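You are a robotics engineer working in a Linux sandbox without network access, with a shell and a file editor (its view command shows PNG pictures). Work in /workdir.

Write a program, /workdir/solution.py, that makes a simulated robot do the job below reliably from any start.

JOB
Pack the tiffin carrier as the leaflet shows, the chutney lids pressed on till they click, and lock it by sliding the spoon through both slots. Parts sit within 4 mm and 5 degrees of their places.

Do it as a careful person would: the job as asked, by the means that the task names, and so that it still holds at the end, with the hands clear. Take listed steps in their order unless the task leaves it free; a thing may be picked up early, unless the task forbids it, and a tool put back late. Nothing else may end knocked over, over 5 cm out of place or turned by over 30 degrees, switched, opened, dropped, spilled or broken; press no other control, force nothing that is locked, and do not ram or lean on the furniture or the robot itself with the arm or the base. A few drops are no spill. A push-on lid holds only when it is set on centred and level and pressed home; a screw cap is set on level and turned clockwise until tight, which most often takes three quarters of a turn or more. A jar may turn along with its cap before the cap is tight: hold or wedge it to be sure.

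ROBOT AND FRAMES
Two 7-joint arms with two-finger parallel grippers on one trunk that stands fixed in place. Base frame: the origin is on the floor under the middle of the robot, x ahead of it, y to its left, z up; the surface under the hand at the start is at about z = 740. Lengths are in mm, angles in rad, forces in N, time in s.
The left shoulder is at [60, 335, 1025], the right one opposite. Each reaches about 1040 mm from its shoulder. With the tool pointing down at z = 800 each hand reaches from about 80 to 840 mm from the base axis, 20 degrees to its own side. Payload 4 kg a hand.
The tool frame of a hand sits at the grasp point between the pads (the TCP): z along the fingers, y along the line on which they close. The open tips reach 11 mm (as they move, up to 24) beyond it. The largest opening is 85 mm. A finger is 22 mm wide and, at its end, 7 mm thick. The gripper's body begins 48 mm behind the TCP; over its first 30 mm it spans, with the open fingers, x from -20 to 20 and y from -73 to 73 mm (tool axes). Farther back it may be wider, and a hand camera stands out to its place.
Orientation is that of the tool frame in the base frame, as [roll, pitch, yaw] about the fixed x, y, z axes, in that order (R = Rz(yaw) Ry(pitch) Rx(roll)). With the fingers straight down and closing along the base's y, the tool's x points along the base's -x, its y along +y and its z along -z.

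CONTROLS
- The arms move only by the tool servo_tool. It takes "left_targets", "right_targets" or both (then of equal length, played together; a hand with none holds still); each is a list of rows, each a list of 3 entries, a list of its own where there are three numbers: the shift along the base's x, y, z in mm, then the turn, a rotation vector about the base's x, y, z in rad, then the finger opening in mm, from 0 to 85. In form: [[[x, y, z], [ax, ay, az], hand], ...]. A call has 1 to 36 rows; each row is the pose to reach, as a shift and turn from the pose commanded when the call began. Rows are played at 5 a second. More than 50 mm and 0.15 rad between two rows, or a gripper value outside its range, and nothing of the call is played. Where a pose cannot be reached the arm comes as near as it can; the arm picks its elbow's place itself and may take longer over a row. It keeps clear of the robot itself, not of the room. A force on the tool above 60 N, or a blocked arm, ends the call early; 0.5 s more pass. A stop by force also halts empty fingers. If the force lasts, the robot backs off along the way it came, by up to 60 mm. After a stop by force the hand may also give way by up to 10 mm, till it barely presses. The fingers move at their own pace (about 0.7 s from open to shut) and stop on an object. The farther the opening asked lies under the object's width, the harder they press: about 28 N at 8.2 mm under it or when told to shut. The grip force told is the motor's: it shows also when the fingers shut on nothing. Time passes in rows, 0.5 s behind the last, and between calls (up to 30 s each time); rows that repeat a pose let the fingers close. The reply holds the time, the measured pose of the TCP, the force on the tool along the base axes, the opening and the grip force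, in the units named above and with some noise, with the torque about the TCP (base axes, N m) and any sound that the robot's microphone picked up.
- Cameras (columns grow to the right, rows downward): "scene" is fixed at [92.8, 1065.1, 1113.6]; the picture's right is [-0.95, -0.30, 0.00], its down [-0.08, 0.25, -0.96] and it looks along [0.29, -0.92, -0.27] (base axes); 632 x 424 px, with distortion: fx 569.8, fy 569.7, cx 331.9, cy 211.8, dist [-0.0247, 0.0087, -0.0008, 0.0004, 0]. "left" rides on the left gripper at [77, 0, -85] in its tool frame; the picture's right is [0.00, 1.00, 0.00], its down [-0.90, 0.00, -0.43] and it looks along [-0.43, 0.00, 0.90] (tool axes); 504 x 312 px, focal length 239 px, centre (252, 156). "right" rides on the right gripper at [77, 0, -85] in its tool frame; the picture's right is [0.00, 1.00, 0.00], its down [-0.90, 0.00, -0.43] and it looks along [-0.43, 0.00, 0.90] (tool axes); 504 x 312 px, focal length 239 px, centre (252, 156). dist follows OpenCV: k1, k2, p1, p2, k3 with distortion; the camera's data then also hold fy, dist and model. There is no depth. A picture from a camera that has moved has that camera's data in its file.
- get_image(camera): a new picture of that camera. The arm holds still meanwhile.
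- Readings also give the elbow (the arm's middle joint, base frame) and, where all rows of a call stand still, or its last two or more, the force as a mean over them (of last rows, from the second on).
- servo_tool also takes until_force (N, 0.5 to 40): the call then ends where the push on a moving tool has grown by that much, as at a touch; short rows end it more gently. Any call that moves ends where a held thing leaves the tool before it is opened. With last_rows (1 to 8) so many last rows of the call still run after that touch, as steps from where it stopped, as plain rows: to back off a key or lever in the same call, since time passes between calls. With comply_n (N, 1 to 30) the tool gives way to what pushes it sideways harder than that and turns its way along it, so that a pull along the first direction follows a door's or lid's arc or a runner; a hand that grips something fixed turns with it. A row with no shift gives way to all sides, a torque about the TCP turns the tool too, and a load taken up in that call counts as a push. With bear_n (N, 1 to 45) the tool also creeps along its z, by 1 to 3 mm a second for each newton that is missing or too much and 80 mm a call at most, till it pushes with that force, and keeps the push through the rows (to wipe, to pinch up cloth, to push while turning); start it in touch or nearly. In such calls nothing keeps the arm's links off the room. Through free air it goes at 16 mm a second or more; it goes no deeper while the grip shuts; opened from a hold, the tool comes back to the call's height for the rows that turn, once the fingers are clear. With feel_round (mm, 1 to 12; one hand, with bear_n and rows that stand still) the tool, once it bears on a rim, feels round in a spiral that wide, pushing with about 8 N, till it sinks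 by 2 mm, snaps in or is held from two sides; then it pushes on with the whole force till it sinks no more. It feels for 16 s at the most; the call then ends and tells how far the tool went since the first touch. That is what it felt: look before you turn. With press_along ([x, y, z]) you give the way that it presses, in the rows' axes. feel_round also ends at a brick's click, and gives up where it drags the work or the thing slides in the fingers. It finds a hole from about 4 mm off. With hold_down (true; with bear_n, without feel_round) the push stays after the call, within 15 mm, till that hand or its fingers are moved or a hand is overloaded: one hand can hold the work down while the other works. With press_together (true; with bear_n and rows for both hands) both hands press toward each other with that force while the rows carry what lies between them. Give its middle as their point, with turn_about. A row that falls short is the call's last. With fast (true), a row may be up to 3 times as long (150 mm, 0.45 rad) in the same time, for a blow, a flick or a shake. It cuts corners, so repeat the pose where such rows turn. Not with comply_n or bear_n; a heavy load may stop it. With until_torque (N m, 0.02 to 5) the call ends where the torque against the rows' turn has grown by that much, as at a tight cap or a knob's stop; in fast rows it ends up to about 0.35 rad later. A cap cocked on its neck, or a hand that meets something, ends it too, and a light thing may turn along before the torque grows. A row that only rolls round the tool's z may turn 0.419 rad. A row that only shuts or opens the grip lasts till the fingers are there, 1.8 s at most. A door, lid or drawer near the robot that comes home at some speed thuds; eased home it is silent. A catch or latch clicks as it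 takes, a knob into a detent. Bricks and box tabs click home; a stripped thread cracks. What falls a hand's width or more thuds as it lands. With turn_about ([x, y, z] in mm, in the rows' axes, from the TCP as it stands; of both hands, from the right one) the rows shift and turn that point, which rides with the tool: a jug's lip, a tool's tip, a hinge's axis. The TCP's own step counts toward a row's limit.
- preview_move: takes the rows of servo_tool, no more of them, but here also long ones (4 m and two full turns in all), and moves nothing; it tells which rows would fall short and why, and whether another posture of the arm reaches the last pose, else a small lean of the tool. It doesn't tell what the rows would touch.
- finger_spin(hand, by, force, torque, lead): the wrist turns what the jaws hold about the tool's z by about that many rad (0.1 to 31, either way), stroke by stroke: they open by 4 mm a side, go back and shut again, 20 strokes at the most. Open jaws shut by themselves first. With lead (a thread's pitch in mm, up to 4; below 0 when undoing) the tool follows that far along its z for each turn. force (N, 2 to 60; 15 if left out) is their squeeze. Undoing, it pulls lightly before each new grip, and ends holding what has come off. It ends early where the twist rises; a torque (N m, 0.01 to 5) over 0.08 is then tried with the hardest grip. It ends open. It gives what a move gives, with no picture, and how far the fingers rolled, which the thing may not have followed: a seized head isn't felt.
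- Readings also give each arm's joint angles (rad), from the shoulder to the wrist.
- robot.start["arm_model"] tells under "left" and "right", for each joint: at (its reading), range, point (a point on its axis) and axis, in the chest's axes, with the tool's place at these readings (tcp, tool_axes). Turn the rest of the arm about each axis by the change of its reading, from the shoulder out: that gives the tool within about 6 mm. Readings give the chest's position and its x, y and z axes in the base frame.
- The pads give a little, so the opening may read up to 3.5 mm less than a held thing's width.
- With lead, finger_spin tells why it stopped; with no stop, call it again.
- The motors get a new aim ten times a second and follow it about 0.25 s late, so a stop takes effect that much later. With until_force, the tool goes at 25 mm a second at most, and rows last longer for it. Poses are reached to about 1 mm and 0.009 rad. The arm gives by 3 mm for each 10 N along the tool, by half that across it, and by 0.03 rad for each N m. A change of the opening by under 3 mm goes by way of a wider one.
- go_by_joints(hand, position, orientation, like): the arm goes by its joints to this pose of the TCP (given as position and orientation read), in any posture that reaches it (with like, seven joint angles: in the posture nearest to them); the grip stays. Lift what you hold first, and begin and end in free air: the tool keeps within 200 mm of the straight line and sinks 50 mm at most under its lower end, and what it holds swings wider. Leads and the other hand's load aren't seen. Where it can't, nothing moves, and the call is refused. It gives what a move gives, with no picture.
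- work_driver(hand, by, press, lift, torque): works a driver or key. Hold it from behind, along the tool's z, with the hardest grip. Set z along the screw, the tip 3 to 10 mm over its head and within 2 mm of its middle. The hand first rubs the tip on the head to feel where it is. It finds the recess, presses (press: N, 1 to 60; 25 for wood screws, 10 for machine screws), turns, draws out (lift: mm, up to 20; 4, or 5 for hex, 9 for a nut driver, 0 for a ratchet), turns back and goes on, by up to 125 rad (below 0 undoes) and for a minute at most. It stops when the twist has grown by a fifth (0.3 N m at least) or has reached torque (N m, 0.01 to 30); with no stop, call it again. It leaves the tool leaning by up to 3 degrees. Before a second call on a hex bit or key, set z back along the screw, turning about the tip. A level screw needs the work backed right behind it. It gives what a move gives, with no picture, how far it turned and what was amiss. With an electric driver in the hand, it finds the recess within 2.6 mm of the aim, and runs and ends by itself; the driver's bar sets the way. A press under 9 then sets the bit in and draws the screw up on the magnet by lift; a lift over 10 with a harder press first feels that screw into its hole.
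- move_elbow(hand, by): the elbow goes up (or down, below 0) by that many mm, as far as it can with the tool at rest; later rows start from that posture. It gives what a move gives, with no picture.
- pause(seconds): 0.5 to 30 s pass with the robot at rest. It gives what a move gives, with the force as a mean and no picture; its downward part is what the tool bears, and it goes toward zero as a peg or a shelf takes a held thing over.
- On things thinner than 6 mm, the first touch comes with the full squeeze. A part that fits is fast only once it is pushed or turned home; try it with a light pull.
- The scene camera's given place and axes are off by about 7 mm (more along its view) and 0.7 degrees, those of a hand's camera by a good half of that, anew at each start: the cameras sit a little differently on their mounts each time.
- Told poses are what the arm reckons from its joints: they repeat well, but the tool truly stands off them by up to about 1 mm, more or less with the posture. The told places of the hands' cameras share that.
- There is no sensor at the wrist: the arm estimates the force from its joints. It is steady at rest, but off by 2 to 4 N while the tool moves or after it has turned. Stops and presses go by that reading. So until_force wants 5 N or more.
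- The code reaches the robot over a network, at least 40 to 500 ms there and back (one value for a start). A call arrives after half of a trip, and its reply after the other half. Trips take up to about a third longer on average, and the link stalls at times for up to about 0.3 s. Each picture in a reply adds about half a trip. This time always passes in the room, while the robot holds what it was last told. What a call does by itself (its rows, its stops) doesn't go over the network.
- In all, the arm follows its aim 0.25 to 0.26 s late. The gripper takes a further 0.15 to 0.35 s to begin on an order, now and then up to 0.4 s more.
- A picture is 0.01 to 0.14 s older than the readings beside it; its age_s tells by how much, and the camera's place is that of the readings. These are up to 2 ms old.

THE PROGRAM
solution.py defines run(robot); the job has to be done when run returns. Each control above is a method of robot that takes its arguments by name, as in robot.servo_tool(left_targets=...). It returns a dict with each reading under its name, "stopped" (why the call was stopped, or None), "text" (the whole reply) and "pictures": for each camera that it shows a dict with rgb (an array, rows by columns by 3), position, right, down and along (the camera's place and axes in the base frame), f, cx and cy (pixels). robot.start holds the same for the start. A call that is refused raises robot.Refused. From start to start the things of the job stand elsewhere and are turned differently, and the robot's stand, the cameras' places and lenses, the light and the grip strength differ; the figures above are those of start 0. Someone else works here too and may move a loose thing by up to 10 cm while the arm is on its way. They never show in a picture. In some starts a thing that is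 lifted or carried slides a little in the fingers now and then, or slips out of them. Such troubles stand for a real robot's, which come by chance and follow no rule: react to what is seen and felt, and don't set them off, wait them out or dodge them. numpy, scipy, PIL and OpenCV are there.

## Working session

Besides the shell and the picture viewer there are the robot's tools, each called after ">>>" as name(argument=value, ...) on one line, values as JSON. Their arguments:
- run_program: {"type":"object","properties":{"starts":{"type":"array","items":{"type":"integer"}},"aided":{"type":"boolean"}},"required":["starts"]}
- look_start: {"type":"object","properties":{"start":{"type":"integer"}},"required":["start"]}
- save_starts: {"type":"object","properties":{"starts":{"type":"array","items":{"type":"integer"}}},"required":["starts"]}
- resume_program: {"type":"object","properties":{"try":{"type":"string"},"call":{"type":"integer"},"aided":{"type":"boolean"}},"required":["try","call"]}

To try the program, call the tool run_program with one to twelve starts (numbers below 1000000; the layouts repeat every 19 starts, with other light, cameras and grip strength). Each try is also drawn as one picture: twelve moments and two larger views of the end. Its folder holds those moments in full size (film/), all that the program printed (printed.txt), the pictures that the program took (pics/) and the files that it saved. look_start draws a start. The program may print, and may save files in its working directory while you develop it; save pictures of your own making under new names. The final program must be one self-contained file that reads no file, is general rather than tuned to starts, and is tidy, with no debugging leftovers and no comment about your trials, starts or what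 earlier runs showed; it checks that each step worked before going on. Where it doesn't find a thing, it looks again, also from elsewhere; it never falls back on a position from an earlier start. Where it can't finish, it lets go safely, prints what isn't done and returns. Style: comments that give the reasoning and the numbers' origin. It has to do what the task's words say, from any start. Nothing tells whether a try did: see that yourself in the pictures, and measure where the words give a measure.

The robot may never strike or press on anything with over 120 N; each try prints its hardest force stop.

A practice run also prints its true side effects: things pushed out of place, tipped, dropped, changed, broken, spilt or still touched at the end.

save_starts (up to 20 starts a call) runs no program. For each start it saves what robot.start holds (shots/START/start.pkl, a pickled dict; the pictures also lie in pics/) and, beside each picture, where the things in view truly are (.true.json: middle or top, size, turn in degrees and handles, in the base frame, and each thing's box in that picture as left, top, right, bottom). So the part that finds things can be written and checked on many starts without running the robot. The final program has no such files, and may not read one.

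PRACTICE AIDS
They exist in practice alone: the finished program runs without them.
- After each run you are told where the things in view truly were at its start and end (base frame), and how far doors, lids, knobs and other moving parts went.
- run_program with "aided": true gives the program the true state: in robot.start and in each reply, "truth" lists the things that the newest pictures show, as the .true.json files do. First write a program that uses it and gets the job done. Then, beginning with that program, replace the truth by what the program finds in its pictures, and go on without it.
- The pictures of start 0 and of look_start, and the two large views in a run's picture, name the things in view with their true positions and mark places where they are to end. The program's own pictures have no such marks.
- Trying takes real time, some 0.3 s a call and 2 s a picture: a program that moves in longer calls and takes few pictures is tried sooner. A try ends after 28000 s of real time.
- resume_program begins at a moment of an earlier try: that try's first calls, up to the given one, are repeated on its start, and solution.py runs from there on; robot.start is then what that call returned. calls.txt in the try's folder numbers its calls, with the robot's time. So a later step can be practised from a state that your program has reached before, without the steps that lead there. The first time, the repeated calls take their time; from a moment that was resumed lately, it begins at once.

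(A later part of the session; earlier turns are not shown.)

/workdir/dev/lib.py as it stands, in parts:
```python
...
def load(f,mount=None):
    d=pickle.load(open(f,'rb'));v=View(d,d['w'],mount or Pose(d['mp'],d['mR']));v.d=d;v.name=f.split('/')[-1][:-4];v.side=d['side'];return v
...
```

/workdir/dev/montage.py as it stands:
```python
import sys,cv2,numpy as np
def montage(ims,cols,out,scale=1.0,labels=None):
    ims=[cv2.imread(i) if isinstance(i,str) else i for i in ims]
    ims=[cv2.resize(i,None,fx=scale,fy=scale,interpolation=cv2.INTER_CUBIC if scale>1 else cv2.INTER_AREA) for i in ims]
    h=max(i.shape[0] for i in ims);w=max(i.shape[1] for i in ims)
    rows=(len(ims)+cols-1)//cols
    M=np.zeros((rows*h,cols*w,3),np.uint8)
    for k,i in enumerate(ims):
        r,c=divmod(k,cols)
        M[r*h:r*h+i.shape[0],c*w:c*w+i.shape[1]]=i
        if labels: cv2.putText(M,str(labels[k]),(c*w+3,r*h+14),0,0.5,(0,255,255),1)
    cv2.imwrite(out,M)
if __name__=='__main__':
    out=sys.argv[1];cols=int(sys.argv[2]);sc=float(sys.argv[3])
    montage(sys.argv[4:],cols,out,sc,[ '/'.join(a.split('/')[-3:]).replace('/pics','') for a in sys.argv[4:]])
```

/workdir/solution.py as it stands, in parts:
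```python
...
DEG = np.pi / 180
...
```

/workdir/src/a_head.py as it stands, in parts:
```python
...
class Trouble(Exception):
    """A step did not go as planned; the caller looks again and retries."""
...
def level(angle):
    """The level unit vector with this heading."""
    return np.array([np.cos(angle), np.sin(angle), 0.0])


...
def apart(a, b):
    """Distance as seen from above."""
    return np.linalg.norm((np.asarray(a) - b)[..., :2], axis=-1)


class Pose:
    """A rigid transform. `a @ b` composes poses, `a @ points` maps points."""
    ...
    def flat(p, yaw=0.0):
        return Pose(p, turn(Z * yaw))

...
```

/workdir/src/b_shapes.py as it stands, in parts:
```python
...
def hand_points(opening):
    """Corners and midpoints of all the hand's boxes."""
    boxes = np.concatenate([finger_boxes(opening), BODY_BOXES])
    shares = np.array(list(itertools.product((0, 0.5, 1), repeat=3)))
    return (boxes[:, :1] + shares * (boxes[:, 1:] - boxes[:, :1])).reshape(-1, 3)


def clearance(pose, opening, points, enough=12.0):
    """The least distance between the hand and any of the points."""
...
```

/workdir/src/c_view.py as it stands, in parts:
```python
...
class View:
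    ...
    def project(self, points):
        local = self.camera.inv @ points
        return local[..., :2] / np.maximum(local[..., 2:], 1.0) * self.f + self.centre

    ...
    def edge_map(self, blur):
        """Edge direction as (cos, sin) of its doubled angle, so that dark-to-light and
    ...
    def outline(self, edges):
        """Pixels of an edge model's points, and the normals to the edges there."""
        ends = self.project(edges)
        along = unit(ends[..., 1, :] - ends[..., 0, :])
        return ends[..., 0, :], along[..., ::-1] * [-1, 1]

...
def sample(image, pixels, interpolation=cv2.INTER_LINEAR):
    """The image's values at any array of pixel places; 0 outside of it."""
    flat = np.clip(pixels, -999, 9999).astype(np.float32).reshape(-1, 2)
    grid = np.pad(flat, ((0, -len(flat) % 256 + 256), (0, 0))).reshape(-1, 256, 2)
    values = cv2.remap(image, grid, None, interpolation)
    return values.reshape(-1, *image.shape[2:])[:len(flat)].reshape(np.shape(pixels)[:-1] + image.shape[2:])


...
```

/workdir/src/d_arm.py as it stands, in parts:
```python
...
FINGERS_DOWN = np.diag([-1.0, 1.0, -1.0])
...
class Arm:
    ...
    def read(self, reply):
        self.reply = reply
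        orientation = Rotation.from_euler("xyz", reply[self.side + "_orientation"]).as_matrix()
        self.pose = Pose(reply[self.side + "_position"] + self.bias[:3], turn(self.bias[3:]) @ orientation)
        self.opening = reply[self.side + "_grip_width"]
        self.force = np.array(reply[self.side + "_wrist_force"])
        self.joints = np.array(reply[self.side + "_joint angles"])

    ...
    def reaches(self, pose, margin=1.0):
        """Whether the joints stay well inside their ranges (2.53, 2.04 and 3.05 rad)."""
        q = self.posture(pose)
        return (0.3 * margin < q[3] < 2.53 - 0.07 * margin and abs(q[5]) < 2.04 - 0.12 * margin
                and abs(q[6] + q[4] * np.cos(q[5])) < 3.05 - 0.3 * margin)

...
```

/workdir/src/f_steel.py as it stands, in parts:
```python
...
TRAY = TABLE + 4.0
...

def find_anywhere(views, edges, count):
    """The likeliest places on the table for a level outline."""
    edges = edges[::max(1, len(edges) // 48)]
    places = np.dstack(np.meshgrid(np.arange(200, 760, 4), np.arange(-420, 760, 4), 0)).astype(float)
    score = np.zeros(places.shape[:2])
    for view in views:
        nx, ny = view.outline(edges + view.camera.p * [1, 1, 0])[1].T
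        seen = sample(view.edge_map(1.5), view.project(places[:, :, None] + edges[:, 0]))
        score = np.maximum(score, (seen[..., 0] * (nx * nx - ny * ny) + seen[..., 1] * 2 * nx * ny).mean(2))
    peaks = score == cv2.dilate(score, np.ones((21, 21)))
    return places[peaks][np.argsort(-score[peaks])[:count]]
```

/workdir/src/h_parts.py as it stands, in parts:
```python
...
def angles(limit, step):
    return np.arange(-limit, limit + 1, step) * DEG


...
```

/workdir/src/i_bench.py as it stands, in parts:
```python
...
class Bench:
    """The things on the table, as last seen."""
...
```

View /workdir/tmp/a.png

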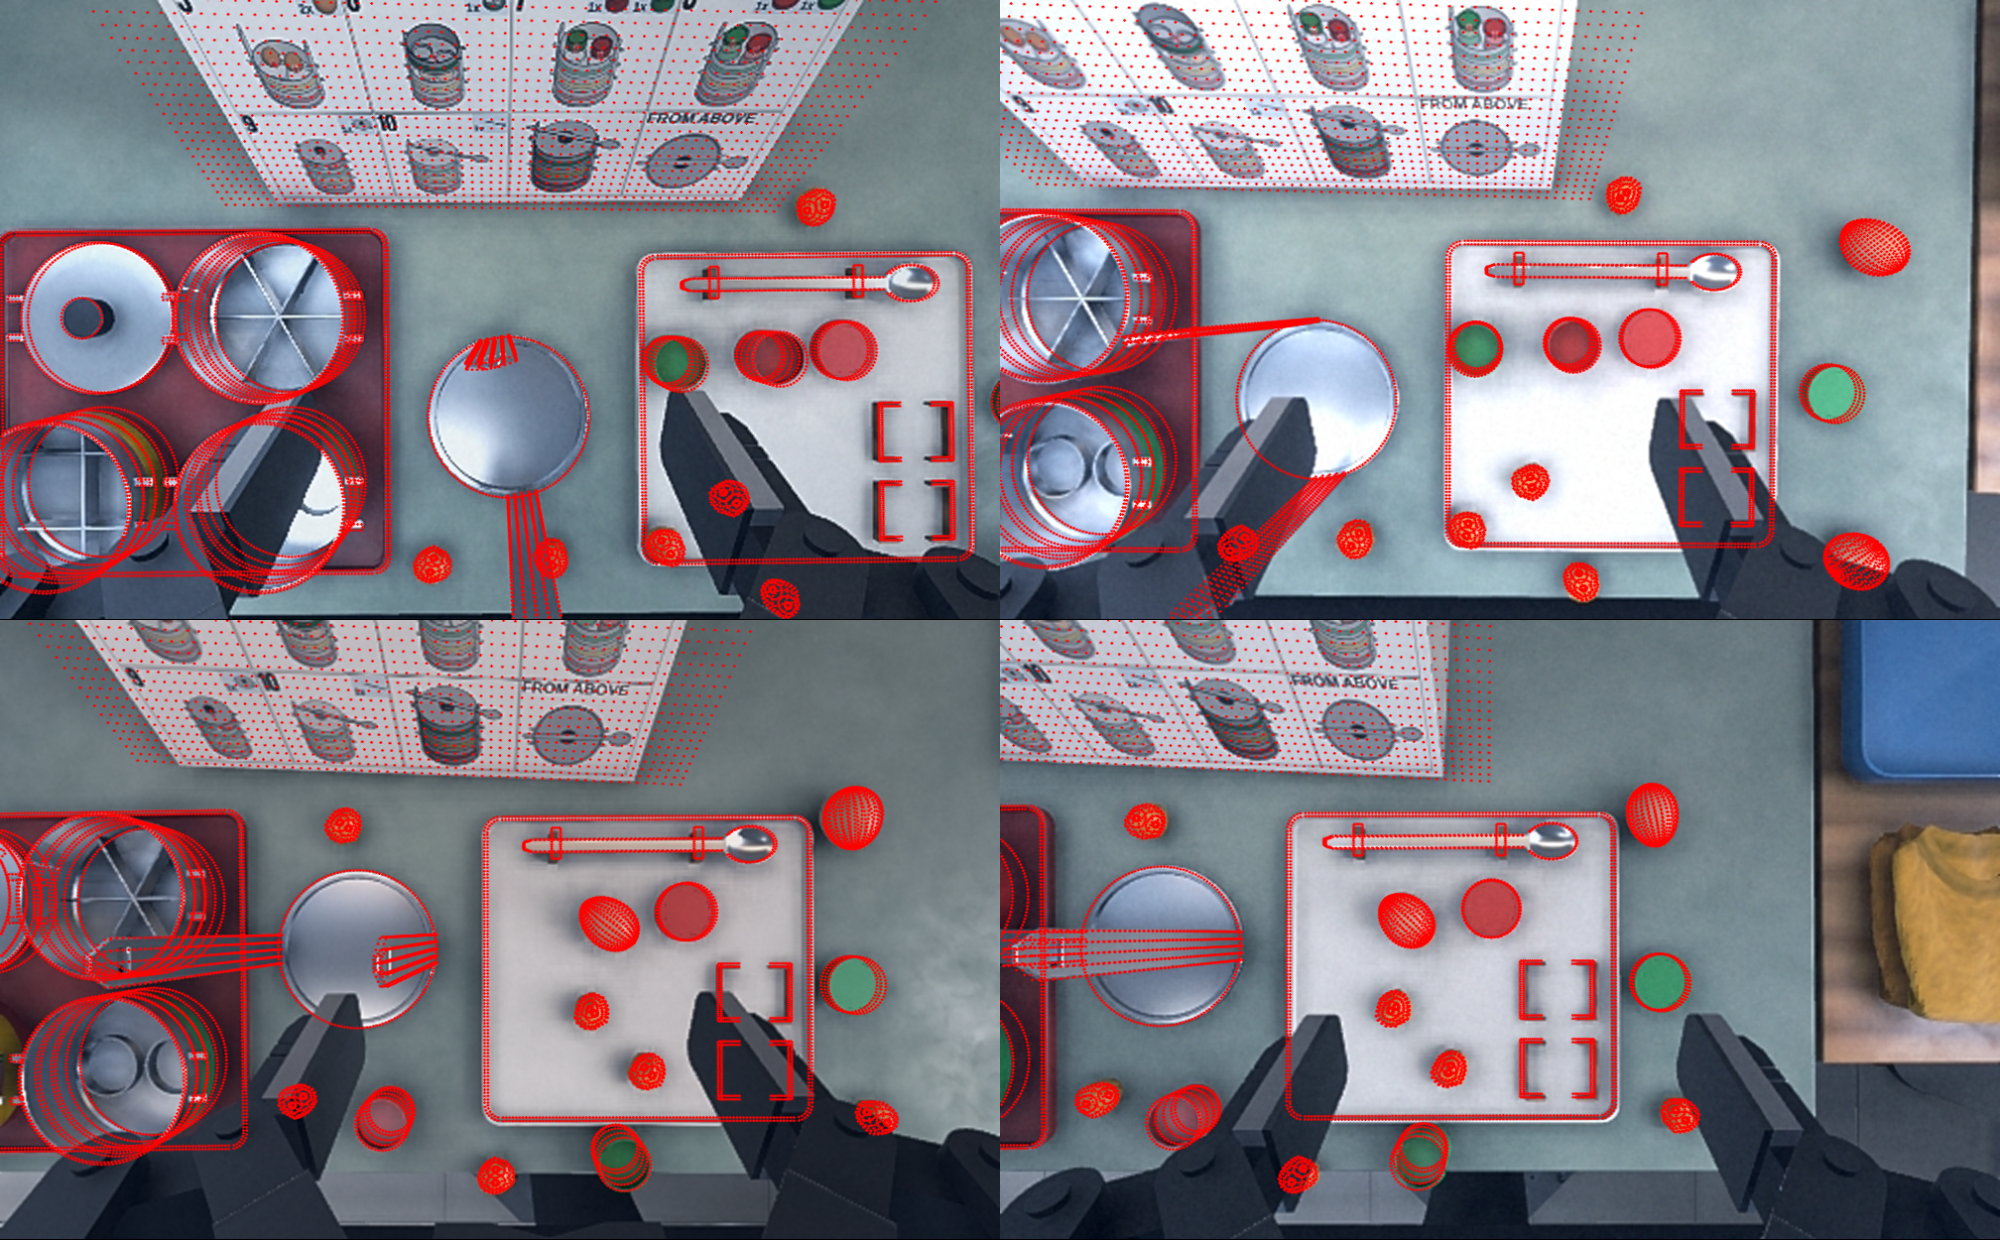

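```bash
cd /workdir && python - <<'EOF'
s=open('src/f_steel.py').read()
a=s.index("def find_anywhere")
s=s[:a]+'''def find_anywhere(views, edges, count):
    """The likeliest places on the table for a level outline."""
    places = np.dstack(np.meshgrid(np.arange(100, 860, 2), np.arange(-620, 860, 2), 0)).astype(float)
    cells = (edges[:, 0, 1::-1] / 2).round().astype(int)
    half = abs(cells).max()
    score = np.zeros(places.shape[:2], np.float32)
    for view in views:
        nx, ny = view.outline(edges + view.camera.p * [1, 1, 0])[1].T
        template = np.zeros((2 * half + 1, 2 * half + 1, 2), np.float32)
        np.add.at(template, tuple(cells.T + half), np.c_[nx * nx - ny * ny, 2 * nx * ny])
        seen = sample(view.edge_map(1.5), view.project(places + edges[0, 0, 2] * Z))
        score = np.maximum(score, sum(cv2.filter2D(seen[..., k], -1, template[..., k]) for k in (0, 1)))
    peaks = score == cv2.dilate(score, np.ones((41, 41)))
    return places[peaks][np.argsort(-score[peaks])[:count]]


'''
open('src/f_steel.py','w').write(s)
EOF
cat > src/j_plan.py <<'EOF'
# ---------------------------------------------------------------- planning

HOVER = 50.0  # the last look is taken this far above a grip or a place

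# `take` is the hand's pose in the part's axes, `goal` the part's pose where it is let go.
Plan = namedtuple("Plan", "cost arm grip take goal")


def crowding(arm, hand, width, obstacles, lift):
    """The cost of a hand pose: 0 with room to spare, infinite if blocked or out of reach."""
    if not (arm.reaches(hand) and arm.reaches(hand + lift * Z)):
        return np.inf
    room = clearance(hand, width + 5, obstacles)
    return 24 / room - 2 if room > 0.8 else np.inf


def nearby(points, p):
    return points[apart(points, p) < 120 + 0.9 * (points[:, 2] - TABLE)]


def ways_to_take(arm, part, pose, grip, obstacles):
    takes = [spin @ grip.hand for spin in part.spins]
    return [(crowding(arm, pose @ take, grip.width, obstacles, HOVER + 20), take) for take in takes]


def ways_to_put(arm, part, places, obstacles, finger_floor=0.0):
    """For each grip that serves: its cost, the grip, and its (cost, part pose) choices.

    The fingers stay above `finger_floor`; the part drops what is then left of the way.
    """
    obstacles, found = nearby(obstacles, places[0].p), []
    lift = max(obstacles[apart(obstacles, places[0].p) < 120, 2].max(initial=0) + 30 - places[0].p[2], HOVER + 20)
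    for grip in part.grips:
        if found and grip.cost > min(entry[0] for entry in found) + 12:
            break
        drop = max(0, finger_floor - (places[0] @ grip.hand @ hand_points(grip.width))[:, 2].min())
        goals = [place @ spin + drop * Z for place in places for spin in part.spins]
        goals = [(crowding(arm, goal @ grip.hand, grip.width, obstacles, lift), goal) for goal in goals]
        goals = [(grip.cost + cost + drop / 2, goal) for cost, goal in goals if cost < np.inf]
        if goals:
            found.append((min(cost for cost, _ in goals), grip, goals))
    return sorted(found, key=lambda entry: entry[0])


def plan_transfer(arm, part, pose, puts, obstacles):
    """The cheapest way for one arm to take the part at `pose` to one of `puts`."""
    obstacles = nearby(obstacles, pose.p)
    best = Plan(np.inf, arm, None, None, None)
    for least, grip, goals in puts:
        if least >= best.cost:
            break
        takes = [(cost, take, arm.winding(pose @ take))
                 for cost, take in ways_to_take(arm, part, pose, grip, obstacles) if least + cost < best.cost]
        for put_cost, goal in goals if takes else ():
            winding = arm.winding(goal @ grip.hand)
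            for take_cost, take, first_winding in takes:
                cost = take_cost + put_cost + 0.3 * abs(winding - first_winding)
                if cost < best.cost:
                    best = Plan(cost, arm, grip, take, goal @ grip.hand @ take.inv)
    return best


def free_spots(bench, part, count=4):
    """Roomy places on the white tray, which lies between the arms."""
    spots = bench.trays[WHITE_TRAY] @ [(x, y, 4) for x in range(-90, 91, 10) for y in range(-100, 101, 10)]
    obstacles = bench.obstacles(part)
    room = np.array([apart(obstacles, spot).min() for spot in spots])
    for _ in range(count):
        spot = spots[room.argmax()]
        if room.max() > part.radius + 8:
            yield np.array([*spot[:2], TRAY])
        room[apart(spots, spot) < 45] = 0


def plan_move(bench, arms, part, places, finger_floor):
    """The next transfer of a part: straight to its place if one arm can do that with ease,
    else to a free spot from where it can be gripped anew."""
    obstacles = bench.obstacles(part)
    puts = {arm: ways_to_put(arm, part, places, obstacles, finger_floor) for arm in arms}
    best = min((plan_transfer(arm, part, part.pose, puts[arm], obstacles) for arm in arms), key=lambda plan: plan.cost)
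    direct, detour = True, 8.0
    easiest = min((put[0][0] for put in puts.values() if put), default=np.inf)
    if best.cost > easiest + detour and part.tint:
        total = best.cost
        yaws = [0] if part.turns == 24 else angles(180, 45)[1:]
        for spot, yaw in itertools.product(free_spots(bench, part), yaws):
            pose = Pose.flat(spot, yaw)
            onward = min(plan_transfer(arm, part, pose, puts[arm], obstacles).cost for arm in arms) + detour
            for arm in arms if onward + 2 < total else ():
                plan = plan_transfer(arm, part, part.pose, ways_to_put(arm, part, [pose], obstacles), obstacles)
                if plan.cost + onward < total:
                    best, total, direct = plan, plan.cost + onward, False
    if best.cost == np.inf:
        raise Trouble(f"no way to grip and place the {part.name}")
    return best, direct


EOF
cat > dev/t13.py <<'EOF'
exec(open('/workdir/dev/lib.py').read())
class FR:
    start={f'{s}_{k}':v for s in('left','right') for k,v in dict(orientation=[3.14,0,0],position=[0,0,0],grip_width=85,wrist_force=[0,0,0]).items()}
for s in('left','right'): FR.start[s+'_joint angles']=[0]*7
arms=[Arm(FR,'left'),Arm(FR,'right')]
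def bench(s):
    B=Bench();d=pickle.load(open(f'tmp/bench{s}.pkl','rb'))
    for p,q in zip(B.loose+B.packed,d['parts']): p.pose=Pose(*q) if q else None
    B.fixed=d['fixed'];B.trays={k:Pose(*v) for k,v in d['trays'].items()};return B
def ypr(h):
    return (Rotation.from_matrix(h.R@FINGERS_DOWN.T).as_euler('ZYX')*[1,-1,1]/DEG).round().astype(int)
for s in map(int,sys.argv[1:]):
    B=bench(s);F=B.frame.pose
    steps=[(B.tins['red'],[(0,0,4,0)],0)]+[(p,[(*(43*level((30+60*k)*DEG))[:2],10.5,(30+60*k+f)*DEG) for f in (0,180)],28.5) for k,p in enumerate(B.pakodas)]
    steps+=[(B.tins['yellow'],[(0,0,57,0)],0)]+[(p,[(x,0,63.5,90*DEG)],81.5) for x,p in zip((-25,25),B.eggs)]+[(B.tins['green'],[(0,0,110,0)],0)]
    steps+=[(p,[(x,0,116.5,0)],0) for x,p in zip((-32,32),B.pots.values())]+[(p,[(x,0,141,0)],0) for x,p in zip((-32,32),B.caps.values())]+[(B.cover,[(0,0,163,0)],0)]
    for part,pl,ff in steps:
        places=[F@Pose.flat(p[:3],p[3]) for p in pl]
        for it in range(3):
            t0=time.time()
            try: plan,direct=plan_move(B,arms,part,places,TABLE+ff if ff else 0)
            except Trouble as e: print(s,e,round(time.time()-t0,1));break
            O=B.obstacles(part)
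            print(s,part.name,plan.arm.side,'' if direct else 'RELAY',round(plan.cost,1),ypr(plan.take),'drop %.1f'%(plan.goal.p[2]-places[0].p[2]),'clear %.1f %.1f'%tuple(clearance(p@plan.take,plan.grip.width+5,O) for p in (part.pose,plan.goal)),'%.1fs'%(time.time()-t0))
            part.pose=places[0] if direct else plan.goal
            if direct: break
EOF
python dev/t12.py 0 21 24 25 27 29 31 35 | awk '{print $1,$(NF-2),$(NF-1),$NF}'; python dev/t13.py 0 27
```

```text
0 7 9 4s
21 7 8 5s
24 8 9 5s
25 8 11 5s
27 8 11 5s
29 8 9 6s
31 6 11 4s
35 6 10 4s
0 red tin left  1.4 [  0 -10   0] drop 0.0 clear 12.0 12.0 0.1s
0 pakoda right  12.0 [  0 -14  10] drop 16.0 clear 12.0 6.6 4.2s
0 pakoda left  15.0 [-172   -7   -5] drop 12.7 clear 4.5 4.4 5.2s
0 pakoda left  16.0 [172  21  -5] drop 16.8 clear 8.5 4.2 5.2s
0 pakoda right RELAY 0.4 [0 0 0] drop -6.3 clear 12.0 12.0 5.5s
0 pakoda left  11.5 [180 -14  10] drop 16.0 clear 12.0 6.6 4.8s
0 pakoda left  17.4 [180   0  10] drop 14.0 clear 3.3 4.1 6.1s
0 pakoda right  16.7 [-16  21   0] drop 15.0 clear 12.0 3.7 7.0s
0 yellow tin left  0.4 [0 0 0] drop 0.0 clear 12.0 12.0 0.0s
0 egg right  7.4 [60 16  0] drop 5.7 clear 12.0 7.6 5.2s
0 egg left  8.0 [75  0 -7] drop 7.3 clear 12.0 7.1 6.1s
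0 green tin left  0.4 [0 0 0] drop 0.0 clear 12.0 12.0 0.0s
0 green pot left  2.2 [105   8   0] drop 0.0 clear 11.7 10.1 0.8s
0 red pot left  1.7 [-165   -8    0] drop 0.0 clear 12.0 10.1 0.8s
0 green pot lid right  2.4 [-165    0    0] drop 0.0 clear 12.0 5.5 0.5s
0 red pot lid left  2.4 [15  0  0] drop 0.0 clear 12.0 5.5 0.4s
0 tiffin lid left  0.4 [0 0 0] drop 0.0 clear 12.0 12.0 0.3s
27 red tin left  1.0 [180 -10   0] drop 0.0 clear 12.0 12.0 0.0s
27 pakoda right  11.9 [180 -14  10] drop 15.8 clear 12.0 6.4 3.6s
27 pakoda left  8.7 [0 0 5] drop 11.9 clear 12.0 5.5 3.4s
27 pakoda left  17.1 [  0  21 -10] drop 18.3 clear 6.4 4.9 5.3s
27 pakoda left  13.3 [172  -7  10] drop 14.2 clear 8.5 4.7 5.7s
27 pakoda left  9.0 [180   0   5] drop 11.8 clear 12.0 5.3 5.2s
27 pakoda left  14.4 [  8  -7 -10] drop 14.2 clear 7.9 4.5 5.9s
27 yellow tin left  0.0 [180   0   0] drop 0.0 clear 12.0 12.0 0.1s
27 egg right  7.4 [-75   0   7] drop 7.0 clear 12.0 6.8 4.2s
27 egg right  8.9 [105   0   7] drop 7.1 clear 8.4 6.9 5.5s
27 green tin left  0.0 [0 0 0] drop 0.0 clear 12.0 12.0 0.0s
27 green pot left  2.4 [135   8   0] drop 0.0 clear 12.0 10.1 0.8s
27 red pot right  1.7 [90  8  0] drop 0.0 clear 12.0 10.1 0.7s
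27 green pot lid right  2.4 [90  0  0] drop 0.0 clear 12.0 5.5 0.5s
27 red pot lid right  2.5 [120   0   0] drop 0.0 clear 12.0 5.5 0.5s
27 tiffin lid left  0.0 [-60   0   0] drop 0.0 clear 12.0 12.0 0.3s
```

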